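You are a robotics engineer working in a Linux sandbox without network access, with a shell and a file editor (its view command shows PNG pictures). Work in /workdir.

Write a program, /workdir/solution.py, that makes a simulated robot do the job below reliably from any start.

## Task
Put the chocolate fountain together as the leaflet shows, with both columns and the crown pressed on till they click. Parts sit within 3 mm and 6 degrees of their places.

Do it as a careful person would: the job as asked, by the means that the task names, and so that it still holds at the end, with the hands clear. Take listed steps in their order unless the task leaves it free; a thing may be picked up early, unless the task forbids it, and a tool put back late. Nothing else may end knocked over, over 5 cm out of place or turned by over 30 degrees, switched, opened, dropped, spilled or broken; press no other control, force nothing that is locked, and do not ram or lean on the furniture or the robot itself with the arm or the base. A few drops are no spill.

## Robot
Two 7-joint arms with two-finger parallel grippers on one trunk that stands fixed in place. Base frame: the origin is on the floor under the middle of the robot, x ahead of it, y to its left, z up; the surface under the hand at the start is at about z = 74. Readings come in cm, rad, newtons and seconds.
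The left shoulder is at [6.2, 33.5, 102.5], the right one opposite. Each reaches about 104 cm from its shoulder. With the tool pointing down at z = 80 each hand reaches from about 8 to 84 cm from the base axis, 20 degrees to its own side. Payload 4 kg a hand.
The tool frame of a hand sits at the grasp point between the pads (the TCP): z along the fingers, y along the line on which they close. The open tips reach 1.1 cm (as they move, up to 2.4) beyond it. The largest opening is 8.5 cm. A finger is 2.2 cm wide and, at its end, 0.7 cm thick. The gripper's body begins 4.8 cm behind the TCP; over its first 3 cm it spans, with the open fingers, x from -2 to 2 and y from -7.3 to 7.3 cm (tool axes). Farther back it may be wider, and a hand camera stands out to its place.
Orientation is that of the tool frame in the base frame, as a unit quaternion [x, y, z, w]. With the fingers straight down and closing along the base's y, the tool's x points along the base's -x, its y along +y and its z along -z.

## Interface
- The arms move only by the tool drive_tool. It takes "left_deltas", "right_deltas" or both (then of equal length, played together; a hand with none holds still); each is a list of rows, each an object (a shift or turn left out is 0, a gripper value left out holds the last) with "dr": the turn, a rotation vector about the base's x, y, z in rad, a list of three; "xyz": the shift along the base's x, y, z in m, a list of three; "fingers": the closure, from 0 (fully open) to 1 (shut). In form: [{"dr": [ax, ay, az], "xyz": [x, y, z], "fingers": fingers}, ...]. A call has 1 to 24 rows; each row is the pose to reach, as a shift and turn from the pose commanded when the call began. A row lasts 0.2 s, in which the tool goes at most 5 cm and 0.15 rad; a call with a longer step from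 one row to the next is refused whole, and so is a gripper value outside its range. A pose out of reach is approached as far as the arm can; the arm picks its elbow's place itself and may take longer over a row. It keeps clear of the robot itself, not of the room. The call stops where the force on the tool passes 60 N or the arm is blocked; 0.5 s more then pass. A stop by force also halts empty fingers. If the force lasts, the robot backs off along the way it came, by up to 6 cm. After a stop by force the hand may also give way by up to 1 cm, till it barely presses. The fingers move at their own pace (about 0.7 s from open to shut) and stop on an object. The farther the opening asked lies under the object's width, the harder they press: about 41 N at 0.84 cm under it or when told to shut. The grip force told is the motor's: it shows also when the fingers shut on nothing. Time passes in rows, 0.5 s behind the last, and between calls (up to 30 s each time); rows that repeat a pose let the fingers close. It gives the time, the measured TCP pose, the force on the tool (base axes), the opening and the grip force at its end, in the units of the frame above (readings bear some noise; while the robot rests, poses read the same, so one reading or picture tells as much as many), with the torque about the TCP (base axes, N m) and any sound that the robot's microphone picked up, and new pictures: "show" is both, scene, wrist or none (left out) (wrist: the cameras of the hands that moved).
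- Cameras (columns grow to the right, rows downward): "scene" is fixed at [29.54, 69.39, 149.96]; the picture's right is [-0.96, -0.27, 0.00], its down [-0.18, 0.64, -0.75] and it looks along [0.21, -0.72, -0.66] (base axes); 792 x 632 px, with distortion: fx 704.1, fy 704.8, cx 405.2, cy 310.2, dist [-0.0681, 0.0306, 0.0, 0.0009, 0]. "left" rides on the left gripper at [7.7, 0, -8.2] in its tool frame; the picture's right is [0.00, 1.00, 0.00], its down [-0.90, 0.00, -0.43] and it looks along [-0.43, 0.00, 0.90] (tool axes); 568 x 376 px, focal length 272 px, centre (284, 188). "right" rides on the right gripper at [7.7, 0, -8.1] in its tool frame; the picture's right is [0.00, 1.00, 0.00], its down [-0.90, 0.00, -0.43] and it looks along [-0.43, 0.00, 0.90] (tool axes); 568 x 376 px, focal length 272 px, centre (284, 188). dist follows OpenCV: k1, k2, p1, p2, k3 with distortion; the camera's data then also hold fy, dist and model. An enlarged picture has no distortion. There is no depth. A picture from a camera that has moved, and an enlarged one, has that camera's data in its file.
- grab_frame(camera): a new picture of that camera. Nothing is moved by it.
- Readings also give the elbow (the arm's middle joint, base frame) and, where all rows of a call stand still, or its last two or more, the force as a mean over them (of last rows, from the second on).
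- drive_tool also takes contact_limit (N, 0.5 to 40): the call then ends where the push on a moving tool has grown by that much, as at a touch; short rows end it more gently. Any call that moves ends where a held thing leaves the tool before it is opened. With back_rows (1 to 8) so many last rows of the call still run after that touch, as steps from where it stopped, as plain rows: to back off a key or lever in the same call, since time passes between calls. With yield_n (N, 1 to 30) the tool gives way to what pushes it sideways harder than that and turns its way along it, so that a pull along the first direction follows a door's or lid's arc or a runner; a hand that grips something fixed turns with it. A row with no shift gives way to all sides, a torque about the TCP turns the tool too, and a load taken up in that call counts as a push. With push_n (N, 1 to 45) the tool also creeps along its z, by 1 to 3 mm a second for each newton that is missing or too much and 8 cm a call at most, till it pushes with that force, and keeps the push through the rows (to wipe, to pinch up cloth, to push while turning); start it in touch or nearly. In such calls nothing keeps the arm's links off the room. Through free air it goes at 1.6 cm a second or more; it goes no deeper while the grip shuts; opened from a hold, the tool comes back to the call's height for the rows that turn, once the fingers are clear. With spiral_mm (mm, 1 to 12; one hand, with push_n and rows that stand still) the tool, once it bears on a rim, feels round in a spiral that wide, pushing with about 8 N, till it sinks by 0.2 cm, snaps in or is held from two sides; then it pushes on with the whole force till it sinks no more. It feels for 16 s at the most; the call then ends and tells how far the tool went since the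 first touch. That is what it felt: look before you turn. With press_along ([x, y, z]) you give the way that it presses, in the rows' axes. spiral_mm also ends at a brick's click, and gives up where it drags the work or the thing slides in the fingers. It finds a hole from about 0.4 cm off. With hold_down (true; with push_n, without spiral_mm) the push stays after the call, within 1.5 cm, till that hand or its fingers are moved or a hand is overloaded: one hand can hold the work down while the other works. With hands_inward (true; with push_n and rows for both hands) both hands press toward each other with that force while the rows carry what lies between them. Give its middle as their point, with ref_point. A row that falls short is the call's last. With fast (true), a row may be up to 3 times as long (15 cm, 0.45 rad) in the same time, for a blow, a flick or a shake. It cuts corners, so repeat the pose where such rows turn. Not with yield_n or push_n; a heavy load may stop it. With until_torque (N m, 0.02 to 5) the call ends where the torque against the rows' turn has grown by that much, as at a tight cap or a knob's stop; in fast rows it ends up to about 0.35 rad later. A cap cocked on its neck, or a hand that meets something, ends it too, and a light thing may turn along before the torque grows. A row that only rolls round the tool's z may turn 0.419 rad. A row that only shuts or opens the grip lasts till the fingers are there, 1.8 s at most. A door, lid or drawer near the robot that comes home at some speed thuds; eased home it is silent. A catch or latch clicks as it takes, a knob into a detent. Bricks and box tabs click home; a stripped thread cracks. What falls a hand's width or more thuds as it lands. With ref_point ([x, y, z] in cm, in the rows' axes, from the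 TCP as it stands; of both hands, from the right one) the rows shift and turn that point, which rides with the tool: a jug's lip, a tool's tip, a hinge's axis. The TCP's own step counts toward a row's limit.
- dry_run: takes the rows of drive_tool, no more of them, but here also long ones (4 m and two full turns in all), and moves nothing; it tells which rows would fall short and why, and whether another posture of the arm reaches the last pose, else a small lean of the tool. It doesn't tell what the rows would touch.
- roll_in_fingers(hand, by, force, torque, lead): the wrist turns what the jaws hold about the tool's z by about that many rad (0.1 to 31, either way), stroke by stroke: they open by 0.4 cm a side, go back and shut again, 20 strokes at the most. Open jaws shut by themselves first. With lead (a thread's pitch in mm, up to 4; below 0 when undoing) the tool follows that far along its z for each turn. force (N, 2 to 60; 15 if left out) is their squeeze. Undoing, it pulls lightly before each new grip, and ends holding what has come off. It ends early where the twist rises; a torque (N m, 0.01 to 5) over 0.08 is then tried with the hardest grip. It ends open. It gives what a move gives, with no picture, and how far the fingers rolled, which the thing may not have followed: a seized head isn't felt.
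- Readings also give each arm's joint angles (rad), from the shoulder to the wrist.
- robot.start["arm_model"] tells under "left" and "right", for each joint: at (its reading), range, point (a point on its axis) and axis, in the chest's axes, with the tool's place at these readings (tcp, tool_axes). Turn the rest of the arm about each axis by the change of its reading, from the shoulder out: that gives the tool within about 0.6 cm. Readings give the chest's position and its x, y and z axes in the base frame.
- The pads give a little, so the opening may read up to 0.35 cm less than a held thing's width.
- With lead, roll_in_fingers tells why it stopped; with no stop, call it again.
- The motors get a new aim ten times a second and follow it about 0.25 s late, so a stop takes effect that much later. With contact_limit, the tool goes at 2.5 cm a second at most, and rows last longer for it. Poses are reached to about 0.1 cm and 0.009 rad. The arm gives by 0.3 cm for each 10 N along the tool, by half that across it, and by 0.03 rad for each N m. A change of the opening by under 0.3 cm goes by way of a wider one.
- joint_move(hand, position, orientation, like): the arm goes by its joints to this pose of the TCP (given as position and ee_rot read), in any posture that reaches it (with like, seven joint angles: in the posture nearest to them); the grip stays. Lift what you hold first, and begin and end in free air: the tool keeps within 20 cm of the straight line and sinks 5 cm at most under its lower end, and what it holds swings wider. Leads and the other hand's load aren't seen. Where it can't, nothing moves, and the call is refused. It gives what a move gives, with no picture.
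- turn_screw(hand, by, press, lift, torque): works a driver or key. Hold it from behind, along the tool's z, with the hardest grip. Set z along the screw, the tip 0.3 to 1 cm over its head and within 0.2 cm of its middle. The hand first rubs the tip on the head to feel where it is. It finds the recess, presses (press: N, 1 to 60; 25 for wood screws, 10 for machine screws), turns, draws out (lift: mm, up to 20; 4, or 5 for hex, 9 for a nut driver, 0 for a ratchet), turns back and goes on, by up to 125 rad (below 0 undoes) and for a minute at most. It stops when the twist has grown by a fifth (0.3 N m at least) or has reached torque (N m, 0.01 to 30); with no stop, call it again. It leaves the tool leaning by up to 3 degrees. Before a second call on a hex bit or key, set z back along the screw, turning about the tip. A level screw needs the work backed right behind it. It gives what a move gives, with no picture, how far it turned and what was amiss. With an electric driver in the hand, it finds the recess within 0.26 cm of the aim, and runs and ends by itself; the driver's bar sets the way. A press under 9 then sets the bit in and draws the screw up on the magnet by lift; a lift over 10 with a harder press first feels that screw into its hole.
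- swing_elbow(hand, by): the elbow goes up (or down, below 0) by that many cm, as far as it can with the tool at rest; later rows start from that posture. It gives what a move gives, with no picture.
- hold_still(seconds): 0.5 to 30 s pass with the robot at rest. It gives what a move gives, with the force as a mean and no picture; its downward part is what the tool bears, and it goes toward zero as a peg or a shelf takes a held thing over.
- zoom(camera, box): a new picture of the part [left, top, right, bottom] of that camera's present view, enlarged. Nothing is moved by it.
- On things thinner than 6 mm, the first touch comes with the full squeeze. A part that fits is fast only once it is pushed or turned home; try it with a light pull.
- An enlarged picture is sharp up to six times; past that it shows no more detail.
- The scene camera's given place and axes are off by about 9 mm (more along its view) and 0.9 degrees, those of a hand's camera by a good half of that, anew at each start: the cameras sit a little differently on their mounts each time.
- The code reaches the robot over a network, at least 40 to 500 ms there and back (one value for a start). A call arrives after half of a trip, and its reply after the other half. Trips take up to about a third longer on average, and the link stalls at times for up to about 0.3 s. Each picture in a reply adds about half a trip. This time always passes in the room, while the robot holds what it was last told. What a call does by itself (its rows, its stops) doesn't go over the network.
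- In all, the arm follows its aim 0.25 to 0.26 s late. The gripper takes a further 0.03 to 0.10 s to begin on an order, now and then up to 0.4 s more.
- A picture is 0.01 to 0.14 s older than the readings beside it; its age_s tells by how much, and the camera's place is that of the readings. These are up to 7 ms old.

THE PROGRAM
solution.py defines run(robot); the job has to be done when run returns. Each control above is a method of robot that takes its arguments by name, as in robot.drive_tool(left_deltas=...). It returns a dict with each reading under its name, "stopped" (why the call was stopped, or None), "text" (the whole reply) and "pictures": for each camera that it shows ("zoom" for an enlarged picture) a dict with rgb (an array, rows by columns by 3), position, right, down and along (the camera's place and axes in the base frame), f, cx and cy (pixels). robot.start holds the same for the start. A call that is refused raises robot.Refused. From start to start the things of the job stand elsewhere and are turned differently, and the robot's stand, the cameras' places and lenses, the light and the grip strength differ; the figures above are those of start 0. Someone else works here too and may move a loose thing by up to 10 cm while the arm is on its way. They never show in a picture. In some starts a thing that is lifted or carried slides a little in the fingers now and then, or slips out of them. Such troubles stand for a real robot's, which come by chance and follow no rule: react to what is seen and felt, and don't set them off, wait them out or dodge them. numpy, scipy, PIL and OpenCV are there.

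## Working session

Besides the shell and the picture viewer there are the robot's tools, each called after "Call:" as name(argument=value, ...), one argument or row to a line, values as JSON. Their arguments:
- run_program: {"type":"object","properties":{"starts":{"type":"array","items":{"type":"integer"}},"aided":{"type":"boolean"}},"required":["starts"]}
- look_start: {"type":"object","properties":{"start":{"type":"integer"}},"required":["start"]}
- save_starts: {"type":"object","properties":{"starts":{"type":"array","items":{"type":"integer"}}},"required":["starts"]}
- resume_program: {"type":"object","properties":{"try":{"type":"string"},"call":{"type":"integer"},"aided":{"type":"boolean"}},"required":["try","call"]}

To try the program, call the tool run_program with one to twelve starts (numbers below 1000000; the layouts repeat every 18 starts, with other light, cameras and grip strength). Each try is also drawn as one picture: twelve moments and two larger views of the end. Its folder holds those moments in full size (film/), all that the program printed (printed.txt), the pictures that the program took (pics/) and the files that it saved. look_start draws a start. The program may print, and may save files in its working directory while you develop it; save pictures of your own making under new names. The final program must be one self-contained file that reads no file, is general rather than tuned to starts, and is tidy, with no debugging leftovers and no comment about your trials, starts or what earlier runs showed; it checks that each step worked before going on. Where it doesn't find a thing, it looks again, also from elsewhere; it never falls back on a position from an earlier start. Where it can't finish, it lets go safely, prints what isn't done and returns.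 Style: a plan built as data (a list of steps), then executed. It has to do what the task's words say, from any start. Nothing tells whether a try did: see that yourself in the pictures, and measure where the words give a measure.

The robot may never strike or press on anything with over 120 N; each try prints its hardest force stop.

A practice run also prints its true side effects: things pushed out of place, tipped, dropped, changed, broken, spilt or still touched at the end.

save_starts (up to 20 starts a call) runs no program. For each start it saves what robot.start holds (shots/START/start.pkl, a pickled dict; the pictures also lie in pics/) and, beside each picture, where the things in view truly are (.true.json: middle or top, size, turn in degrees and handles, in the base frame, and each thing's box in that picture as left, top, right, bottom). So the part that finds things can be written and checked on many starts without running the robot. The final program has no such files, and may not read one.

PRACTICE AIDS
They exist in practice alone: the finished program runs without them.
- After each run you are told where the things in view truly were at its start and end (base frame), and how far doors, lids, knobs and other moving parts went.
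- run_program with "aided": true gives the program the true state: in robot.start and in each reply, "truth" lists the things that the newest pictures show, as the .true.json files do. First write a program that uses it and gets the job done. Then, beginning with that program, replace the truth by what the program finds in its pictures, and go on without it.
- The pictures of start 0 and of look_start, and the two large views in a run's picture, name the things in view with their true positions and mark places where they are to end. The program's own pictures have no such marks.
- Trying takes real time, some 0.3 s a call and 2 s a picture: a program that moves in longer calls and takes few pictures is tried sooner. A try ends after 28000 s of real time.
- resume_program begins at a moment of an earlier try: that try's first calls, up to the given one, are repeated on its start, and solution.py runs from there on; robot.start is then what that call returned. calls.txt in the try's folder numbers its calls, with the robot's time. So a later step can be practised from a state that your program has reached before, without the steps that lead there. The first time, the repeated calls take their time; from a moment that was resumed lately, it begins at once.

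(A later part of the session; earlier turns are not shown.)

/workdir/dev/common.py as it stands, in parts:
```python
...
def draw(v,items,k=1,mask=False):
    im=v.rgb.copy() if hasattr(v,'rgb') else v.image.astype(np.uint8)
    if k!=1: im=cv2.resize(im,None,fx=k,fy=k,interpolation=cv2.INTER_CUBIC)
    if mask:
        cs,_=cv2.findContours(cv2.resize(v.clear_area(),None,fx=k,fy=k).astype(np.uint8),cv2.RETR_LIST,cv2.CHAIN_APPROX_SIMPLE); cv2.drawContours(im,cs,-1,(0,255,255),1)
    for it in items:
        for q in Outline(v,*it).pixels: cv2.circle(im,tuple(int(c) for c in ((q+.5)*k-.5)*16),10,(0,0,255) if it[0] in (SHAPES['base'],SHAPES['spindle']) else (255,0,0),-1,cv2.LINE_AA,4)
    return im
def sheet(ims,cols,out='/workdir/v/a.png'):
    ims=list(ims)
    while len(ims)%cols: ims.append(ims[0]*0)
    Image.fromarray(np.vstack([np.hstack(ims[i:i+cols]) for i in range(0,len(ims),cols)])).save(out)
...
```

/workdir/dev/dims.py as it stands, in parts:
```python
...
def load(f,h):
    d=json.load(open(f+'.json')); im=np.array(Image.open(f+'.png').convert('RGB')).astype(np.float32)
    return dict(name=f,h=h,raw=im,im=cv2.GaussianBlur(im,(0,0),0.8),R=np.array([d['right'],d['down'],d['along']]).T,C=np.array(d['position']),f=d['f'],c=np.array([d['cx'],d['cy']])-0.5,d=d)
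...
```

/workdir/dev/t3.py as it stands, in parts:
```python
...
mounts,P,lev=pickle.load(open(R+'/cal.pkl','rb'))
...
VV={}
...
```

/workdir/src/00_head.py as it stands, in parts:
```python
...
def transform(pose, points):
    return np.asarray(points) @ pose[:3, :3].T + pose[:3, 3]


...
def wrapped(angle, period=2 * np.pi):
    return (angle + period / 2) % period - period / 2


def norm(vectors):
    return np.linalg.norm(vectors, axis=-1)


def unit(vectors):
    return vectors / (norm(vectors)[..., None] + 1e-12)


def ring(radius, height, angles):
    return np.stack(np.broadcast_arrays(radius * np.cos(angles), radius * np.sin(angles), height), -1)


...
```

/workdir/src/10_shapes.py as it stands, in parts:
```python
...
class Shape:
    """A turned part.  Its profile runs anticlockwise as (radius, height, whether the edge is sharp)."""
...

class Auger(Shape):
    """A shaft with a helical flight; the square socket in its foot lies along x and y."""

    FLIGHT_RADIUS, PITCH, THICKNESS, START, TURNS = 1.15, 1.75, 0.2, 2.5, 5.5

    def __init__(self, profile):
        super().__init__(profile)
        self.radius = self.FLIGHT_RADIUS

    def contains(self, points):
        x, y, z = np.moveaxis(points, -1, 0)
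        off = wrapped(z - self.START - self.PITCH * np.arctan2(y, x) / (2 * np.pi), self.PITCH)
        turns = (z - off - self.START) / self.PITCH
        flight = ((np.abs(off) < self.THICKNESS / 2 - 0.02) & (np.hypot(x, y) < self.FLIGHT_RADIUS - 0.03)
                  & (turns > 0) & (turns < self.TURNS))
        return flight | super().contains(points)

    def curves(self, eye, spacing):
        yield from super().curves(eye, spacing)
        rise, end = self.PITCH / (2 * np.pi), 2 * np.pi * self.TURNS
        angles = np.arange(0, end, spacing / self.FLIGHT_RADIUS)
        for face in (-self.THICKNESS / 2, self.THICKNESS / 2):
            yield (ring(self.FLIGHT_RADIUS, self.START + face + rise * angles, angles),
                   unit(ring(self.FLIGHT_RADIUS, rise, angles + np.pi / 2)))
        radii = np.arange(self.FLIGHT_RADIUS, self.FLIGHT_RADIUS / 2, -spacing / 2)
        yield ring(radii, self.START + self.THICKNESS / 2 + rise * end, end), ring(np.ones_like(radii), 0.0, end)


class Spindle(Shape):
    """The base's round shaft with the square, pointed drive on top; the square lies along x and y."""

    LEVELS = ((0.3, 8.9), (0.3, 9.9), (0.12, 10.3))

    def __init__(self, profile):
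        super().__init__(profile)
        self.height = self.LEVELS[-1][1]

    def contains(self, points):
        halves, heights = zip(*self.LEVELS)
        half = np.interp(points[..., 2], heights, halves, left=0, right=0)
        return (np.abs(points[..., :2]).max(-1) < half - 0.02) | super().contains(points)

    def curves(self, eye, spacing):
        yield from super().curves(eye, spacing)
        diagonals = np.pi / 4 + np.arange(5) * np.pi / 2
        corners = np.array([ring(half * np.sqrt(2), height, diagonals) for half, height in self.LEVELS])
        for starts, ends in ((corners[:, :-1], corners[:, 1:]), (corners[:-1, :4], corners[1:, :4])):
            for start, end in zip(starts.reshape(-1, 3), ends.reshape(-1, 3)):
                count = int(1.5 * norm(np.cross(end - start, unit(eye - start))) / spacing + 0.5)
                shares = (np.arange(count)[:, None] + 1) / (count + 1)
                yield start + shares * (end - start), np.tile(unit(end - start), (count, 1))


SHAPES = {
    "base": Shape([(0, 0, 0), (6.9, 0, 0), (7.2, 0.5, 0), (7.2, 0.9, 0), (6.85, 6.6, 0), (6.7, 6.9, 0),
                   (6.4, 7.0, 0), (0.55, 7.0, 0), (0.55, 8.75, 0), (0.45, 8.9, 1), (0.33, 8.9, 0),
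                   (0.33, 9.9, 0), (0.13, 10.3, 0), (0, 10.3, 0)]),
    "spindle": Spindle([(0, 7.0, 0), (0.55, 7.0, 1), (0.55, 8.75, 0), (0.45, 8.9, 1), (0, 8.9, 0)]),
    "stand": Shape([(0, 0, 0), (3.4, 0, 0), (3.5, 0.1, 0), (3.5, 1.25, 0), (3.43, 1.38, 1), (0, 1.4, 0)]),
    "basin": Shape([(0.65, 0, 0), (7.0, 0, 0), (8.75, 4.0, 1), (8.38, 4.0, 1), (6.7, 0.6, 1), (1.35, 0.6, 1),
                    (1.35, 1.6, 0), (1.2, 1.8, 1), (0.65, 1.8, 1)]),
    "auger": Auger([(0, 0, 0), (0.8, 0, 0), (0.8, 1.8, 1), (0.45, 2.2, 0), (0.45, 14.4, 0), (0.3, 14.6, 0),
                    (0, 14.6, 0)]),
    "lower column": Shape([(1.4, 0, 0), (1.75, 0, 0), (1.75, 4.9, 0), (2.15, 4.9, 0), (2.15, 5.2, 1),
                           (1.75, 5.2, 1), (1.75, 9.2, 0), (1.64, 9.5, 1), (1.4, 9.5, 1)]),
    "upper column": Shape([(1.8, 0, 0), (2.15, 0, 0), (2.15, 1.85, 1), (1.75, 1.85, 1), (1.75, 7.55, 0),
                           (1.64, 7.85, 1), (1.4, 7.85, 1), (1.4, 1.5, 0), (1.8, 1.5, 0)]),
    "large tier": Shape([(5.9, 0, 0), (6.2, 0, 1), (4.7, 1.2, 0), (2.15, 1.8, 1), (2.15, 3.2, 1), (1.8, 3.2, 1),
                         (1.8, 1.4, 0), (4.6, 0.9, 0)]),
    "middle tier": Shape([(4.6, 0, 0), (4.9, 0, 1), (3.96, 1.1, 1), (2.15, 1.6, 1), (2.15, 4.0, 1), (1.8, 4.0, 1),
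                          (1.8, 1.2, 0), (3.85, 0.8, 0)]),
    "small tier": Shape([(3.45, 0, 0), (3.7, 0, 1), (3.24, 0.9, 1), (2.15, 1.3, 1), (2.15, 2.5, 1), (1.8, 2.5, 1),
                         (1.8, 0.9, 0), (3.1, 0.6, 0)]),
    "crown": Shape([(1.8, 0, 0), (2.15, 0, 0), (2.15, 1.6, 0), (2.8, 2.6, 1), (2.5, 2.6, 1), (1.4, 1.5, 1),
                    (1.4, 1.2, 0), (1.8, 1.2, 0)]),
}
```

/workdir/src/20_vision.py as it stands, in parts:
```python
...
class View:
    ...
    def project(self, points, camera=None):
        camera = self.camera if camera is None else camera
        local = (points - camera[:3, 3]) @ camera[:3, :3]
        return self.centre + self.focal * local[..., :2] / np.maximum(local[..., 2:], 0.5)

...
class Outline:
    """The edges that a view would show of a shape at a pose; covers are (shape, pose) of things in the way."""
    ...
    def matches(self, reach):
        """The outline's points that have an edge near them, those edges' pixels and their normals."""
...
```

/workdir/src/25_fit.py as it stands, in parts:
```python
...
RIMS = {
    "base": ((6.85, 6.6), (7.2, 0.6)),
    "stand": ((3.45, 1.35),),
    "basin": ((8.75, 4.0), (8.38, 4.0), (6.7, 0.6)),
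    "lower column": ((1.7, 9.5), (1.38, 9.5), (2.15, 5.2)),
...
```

View /workdir/v/a.png

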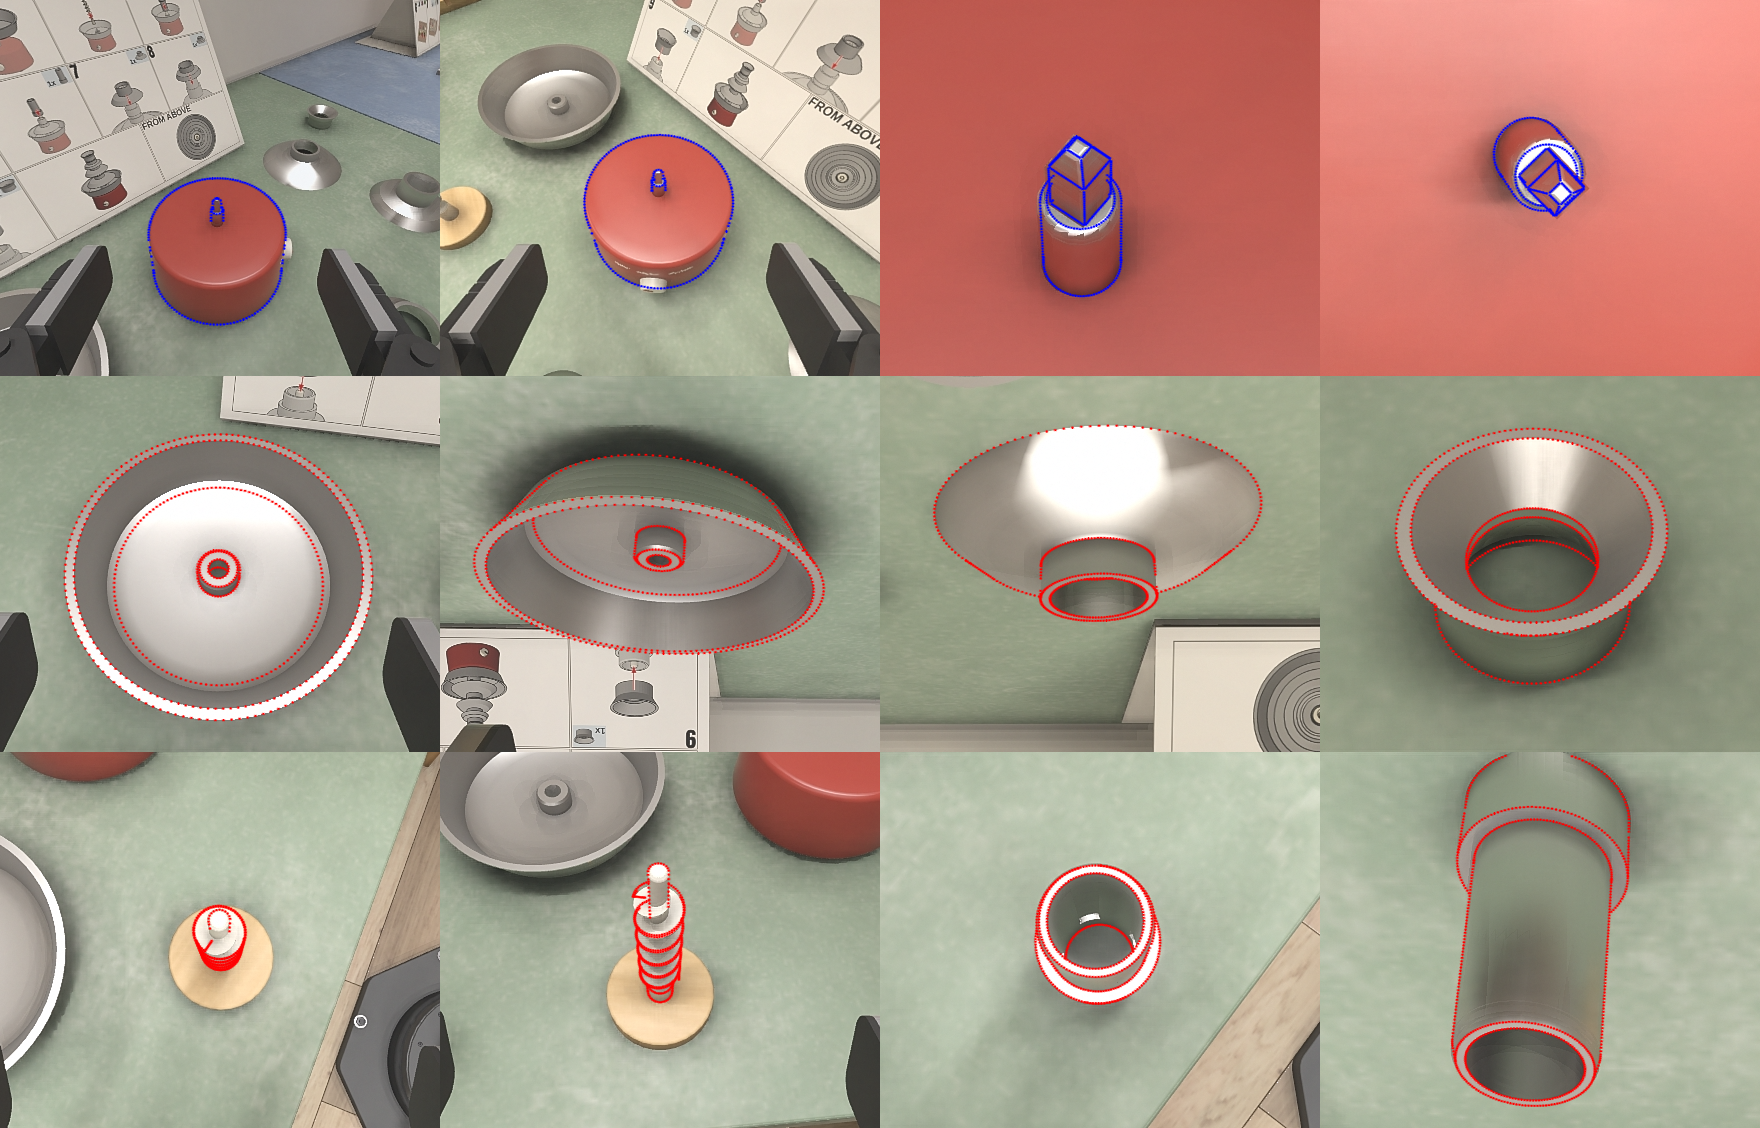

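```bash
cd /workdir; python3 - <<'EOF'
s=open('src/10_shapes.py').read()
i=s.index('SHAPES = {')
s=s[:i]+'''SHAPES = {
    "base": Shape([(0, 0, 0), (6.8, 0, 0), (7.18, 0.55, 0), (6.62, 6.57, 0), (6.52, 6.82, 0), (6.3, 7.0, 0),
                   (0.57, 7.0, 0), (0.57, 8.82, 0), (0.5, 8.9, 1), (0.35, 8.9, 0), (0.35, 9.9, 0),
                   (0.12, 10.3, 0), (0, 10.3, 0)]),
    "spindle": Spindle([(0, 7.0, 0), (0.57, 7.0, 1), (0.57, 8.82, 0), (0.49, 8.9, 1), (0, 8.9, 0)]),
    "stand": Shape([(0, 0, 0), (3.4, 0, 0), (3.48, 0.1, 0), (3.48, 1.25, 1), (3.35, 1.4, 0), (0, 1.4, 0)]),
    "basin": Shape([(0.65, 0, 0), (7.25, 0, 0), (8.86, 4.0, 1), (8.35, 4.0, 1), (7.15, 0.4, 1), (1.35, 0.4, 1),
                    (1.35, 1.63, 0), (1.2, 1.8, 1), (0.65, 1.8, 1)]),
    "auger": Auger([(0, 0, 0), (0.8, 0, 0), (0.8, 1.8, 1), (0.44, 2.3, 0), (0.44, 14.45, 0), (0.3, 14.6, 0),
                    (0, 14.6, 0)]),
    "lower column": Shape([(1.4, 0, 0), (1.75, 0, 0), (1.75, 4.9, 0), (2.15, 4.9, 0), (2.15, 5.2, 1),
                           (1.75, 5.2, 1), (1.75, 9.0, 0), (1.63, 9.5, 1), (1.4, 9.5, 1)]),
    "upper column": Shape([(1.8, 0, 0), (2.15, 0, 0), (2.15, 1.85, 1), (1.75, 1.85, 1), (1.75, 7.35, 0),
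                           (1.63, 7.85, 1), (1.4, 7.85, 1), (1.4, 1.5, 0), (1.8, 1.5, 0)]),
    "large tier": Shape([(5.9, 0, 0), (6.2, 0, 1), (4.73, 1.25, 0), (2.15, 1.8, 1), (2.15, 3.2, 1), (1.8, 3.2, 1),
                         (1.8, 1.5, 0), (4.6, 0.9, 0)]),
    "middle tier": Shape([(4.6, 0, 0), (4.9, 0, 1), (3.96, 1.1, 1), (2.15, 1.6, 1), (2.15, 4.0, 1), (1.8, 4.0, 1),
                          (1.8, 1.3, 0), (3.85, 0.8, 0)]),
    "small tier": Shape([(3.45, 0, 0), (3.7, 0, 1), (3.24, 0.9, 1), (2.15, 1.3, 1), (2.15, 2.5, 1), (1.8, 2.5, 1),
                         (1.8, 1.0, 0), (3.1, 0.6, 0)]),
    "crown": Shape([(1.8, 0, 0), (2.15, 0, 0), (2.15, 1.7, 0), (2.8, 2.6, 1), (2.5, 2.6, 1), (1.4, 1.5, 1),
                    (1.4, 1.2, 0), (1.8, 1.2, 0)]),
}


'''
s=s.replace("FLIGHT_RADIUS, PITCH, THICKNESS, START, TURNS = 1.15, 1.75, 0.2, 2.5, 5.5","FLIGHT_RADIUS, PITCH, THICKNESS, START = 1.15, 1.7, 0.2, 2.35\n    TURNS = (0.25, 5.5)")
s=s.replace("(turns > 0) & (turns < self.TURNS))","(turns > self.TURNS[0]) & (turns < self.TURNS[1]))")
s=s.replace("""rise, end = self.PITCH / (2 * np.pi), 2 * np.pi * self.TURNS
        angles = np.arange(0, end,""","""rise, (begin, end) = self.PITCH / (2 * np.pi), 2 * np.pi * np.array(self.TURNS)
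        angles = np.arange(begin, end,""")
open('src/10_shapes.py','w').write(s)
EOF
python3 dev/t3.py | grep -v '^[0-4]' | egrep 'basin|^5|base|spindle|stand|auger'
cat > dev/t4.py <<'EOF'
__name__='x'
exec(open('/workdir/dev/t3.py').read())
P['spindle']=pickle.load(open(R+'/cal.pkl','rb'))[1]['spindle']
def cost(n):
    c=0;N=0
    for v in VV[n]:
        if v.focal<300: continue
        o=Outline(v,SHAPES[n],P[n]); p,f,nr=o.matches(3)
        d=norm(v.project(transform(P[n],p))-f); c+=np.exp(-d**2/2).sum(); N+=len(o.points)
    return c/N
def seta(x): Auger.FLIGHT_RADIUS,Auger.PITCH,Auger.THICKNESS=x[:3]; Auger.START=x[3]-3*x[1]; Auger.TURNS=(.25,x[4])
def sets(x): Spindle.LEVELS=((x[0],8.9),(x[0],x[1]),(x[2],x[3]))
for n,x,setf in (('auger',[1.15,1.7,.2,7.45,5.5],seta),('spindle',[.3,9.9,.12,10.3],sets)):
    x=np.array(x); setf(x); c=cost(n)
    for st in (.04,.04,.02,.02,.01,.01,.005):
        for i in range(len(x)):
            for sg in (1,-1):
                while True:
                    y=x.copy();y[i]+=sg*st; setf(y); d=cost(n)
                    if d>c: x,c=y,d
                    else: break
    setf(x); print(n,x,c)
sheet([draw(v,[(SHAPES[n],P[n])])[:,144:-144] for n,i in (('auger',1),('auger',3),('auger',-4),('auger',-3),('auger',-2),('auger',-1)) for v in [VV[n][i]]]+[VV['auger'][i].rgb[:,144:-144] for i in (1,3,-4,-3,-2,-1)],6)
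EOF
python3 dev/t4.py
```

```text
5 0.20373427432094782 [ 0.236 -0.153  0.724 -0.045 -0.689 -0.964] [0.03  0.15  1.325 0.09  0.633 0.429]
base [ 65.22  -10.628] 0.87 (0.00,-0.00) (6.73,0.07) (7.14,0.62) (6.60,6.59) (6.56,6.71) (6.27,6.95) (0.61,7.00) (0.53,8.82) (0.54,8.86) (0.40,8.91) (0.38,9.90) (0.09,10.26) (0.00,10.30)
stand [48.63   4.068] 0.88 (0.00,0.00) (3.42,-0.02) (3.47,0.05) (3.44,1.29) (3.40,1.38) (0.00,1.40)
basin [65.717 11.107] 0.97 (0.80,0.01) (7.21,0.51) (8.87,3.95) (8.35,3.96) (7.11,0.94) (1.34,0.37) (1.35,1.62) (1.19,1.76) (0.64,1.77)
spindle [ 65.22  -10.628] 0.64 (0.00,7.00) (0.58,7.01) (0.57,8.85) (0.50,8.96) (0.00,8.90)
auger [48.63   4.068] 0.59 (0.00,0.00) (0.79,0.03) (0.80,1.78) (0.42,2.31) (0.42,14.46) (0.34,14.56) (0.01,14.65)
[ 65.223 -10.626  74.   ] -44.239735663607824
auger [1.145 1.69  0.15  7.5   5.525] 0.634356351295596
spindle [ 0.305  9.91   0.11  10.34 ] 0.4953116036175441
```

View /workdir/v/a.png

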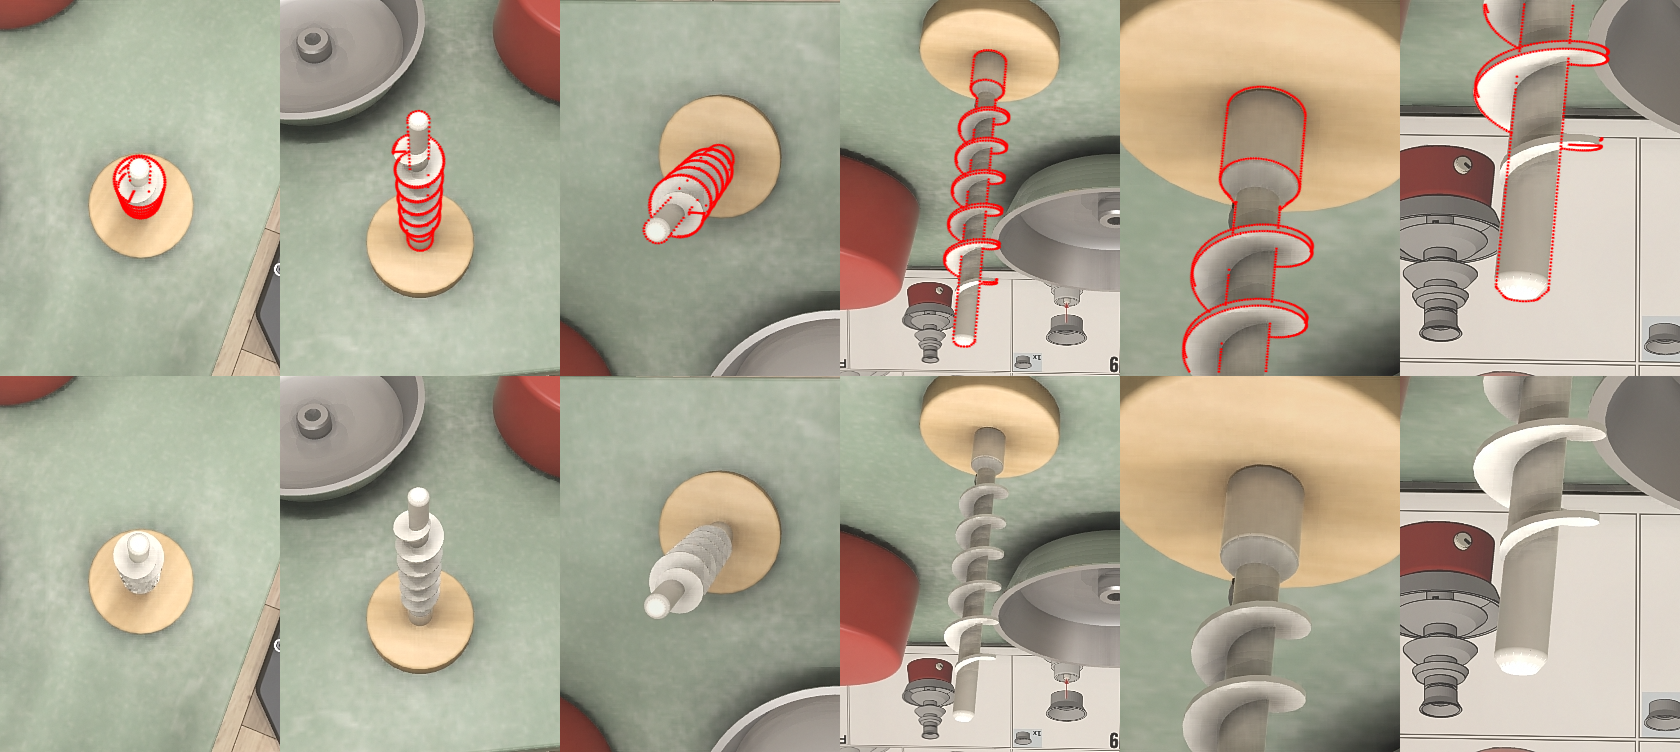

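```bash
cd /workdir; python3 - <<'EOF'
s=open('src/10_shapes.py').read()
i=s.index('class Auger'); j=s.index('class Spindle')
s=s[:i]+'''class Auger(Shape):
    """A shaft with a helical flight that tapers at both ends; the square socket lies along x and y."""

    FLIGHT_RADIUS, END_RADIUS, PITCH, THICKNESS, START, TURNS, TAPER = 1.15, 0.5, 1.69, 0.16, 2.43, 6.0, 0.45

    def __init__(self, profile):
        super().__init__(profile)
        self.radius = self.FLIGHT_RADIUS

    def flight_radius(self, turns):
        return np.interp(turns, (0, self.TAPER, self.TURNS - self.TAPER, self.TURNS),
                         (self.END_RADIUS, self.FLIGHT_RADIUS, self.FLIGHT_RADIUS, self.END_RADIUS), 0, 0)

    def contains(self, points):
        x, y, z = np.moveaxis(points, -1, 0)
        off = wrapped(z - self.START - self.PITCH * np.arctan2(y, x) / (2 * np.pi), self.PITCH)
        within = np.hypot(x, y) < self.flight_radius((z - off - self.START) / self.PITCH) - 0.03
        return (within & (np.abs(off) < self.THICKNESS / 2)) | super().contains(points)

    def curves(self, eye, spacing):
        yield from super().curves(eye, spacing)
        turns = np.arange(0, self.TURNS, spacing / (2 * np.pi * self.FLIGHT_RADIUS))
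        for face in (-self.THICKNESS / 2, self.THICKNESS / 2):
            rim = ring(self.flight_radius(turns), self.START + face + self.PITCH * turns, 2 * np.pi * turns)
            yield rim, unit(np.gradient(rim, axis=0))


'''+s[j:]
s=s.replace("LEVELS = ((0.3, 8.9), (0.3, 9.9), (0.12, 10.3))","LEVELS = ((0.3, 8.9), (0.3, 9.9), (0.11, 10.3))")
s=s.replace("""(0.65, 0, 0), (7.25, 0, 0), (8.86, 4.0, 1), (8.35, 4.0, 1), (7.15, 0.4, 1), (1.35, 0.4, 1),
                    (1.35, 1.63, 0), (1.2, 1.8, 1), (0.65, 1.8, 1)]""","""(0.65, 0, 0), (5.5, 0, 0), (7.21, 0.55, 0), (8.87, 4.0, 1), (8.35, 4.0, 1), (7.11, 0.97, 1),
                    (5.4, 0.4, 0), (1.35, 0.4, 1), (1.35, 1.65, 0), (1.2, 1.8, 1), (0.65, 1.8, 1)]""")
s=s.replace("(6.8, 0, 0), (7.18, 0.55, 0), (6.62, 6.57, 0), (6.52, 6.82, 0), (6.3, 7.0, 0)","(6.6, 0, 0), (7.15, 0.6, 0), (6.6, 6.6, 0), (6.5, 6.82, 0), (6.2, 7.0, 0)")
s=s.replace("(3.48, 0.1, 0), (3.48, 1.25, 1), (3.35, 1.4, 0)","(3.47, 0.1, 0), (3.45, 1.3, 1), (3.35, 1.4, 0)").replace("(0.44, 2.3, 0), (0.44, 14.45, 0)","(0.43, 2.3, 0), (0.43, 14.45, 0)")
open('src/10_shapes.py','w').write(s)
s=open('src/25_fit.py').read()
s=s.replace('"base": ((6.85, 6.6), (7.2, 0.6))','"base": ((6.58, 6.65), (7.15, 0.6))').replace('((8.75, 4.0), (8.38, 4.0), (6.7, 0.6))','((8.87, 4.0), (8.35, 4.0), (7.11, 0.97))')
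open('src/25_fit.py','w').write(s)
s=open('dev/t4.py').read()
s=s.replace("Auger.TURNS=(.25,x[4])","Auger.TURNS,Auger.TAPER,Auger.END_RADIUS=x[4:]").replace("[1.15,1.7,.2,7.45,5.5],seta),('spindle',[.3,9.9,.12,10.3],sets))","[1.15,1.69,.16,7.5,6,.45,.5],seta),)")
s=s.replace("+[VV['auger'][i].rgb[:,144:-144] for i in (1,3,-4,-3,-2,-1)]","")
open('dev/t4.py','w').write(s)
EOF
python3 dev/t4.py
```

```text
[ 65.224 -10.627  74.   ] -44.14597114633365
auger [1.15  1.69  0.14  7.5   6.005 0.48  0.52 ] 0.6779740634913293
```

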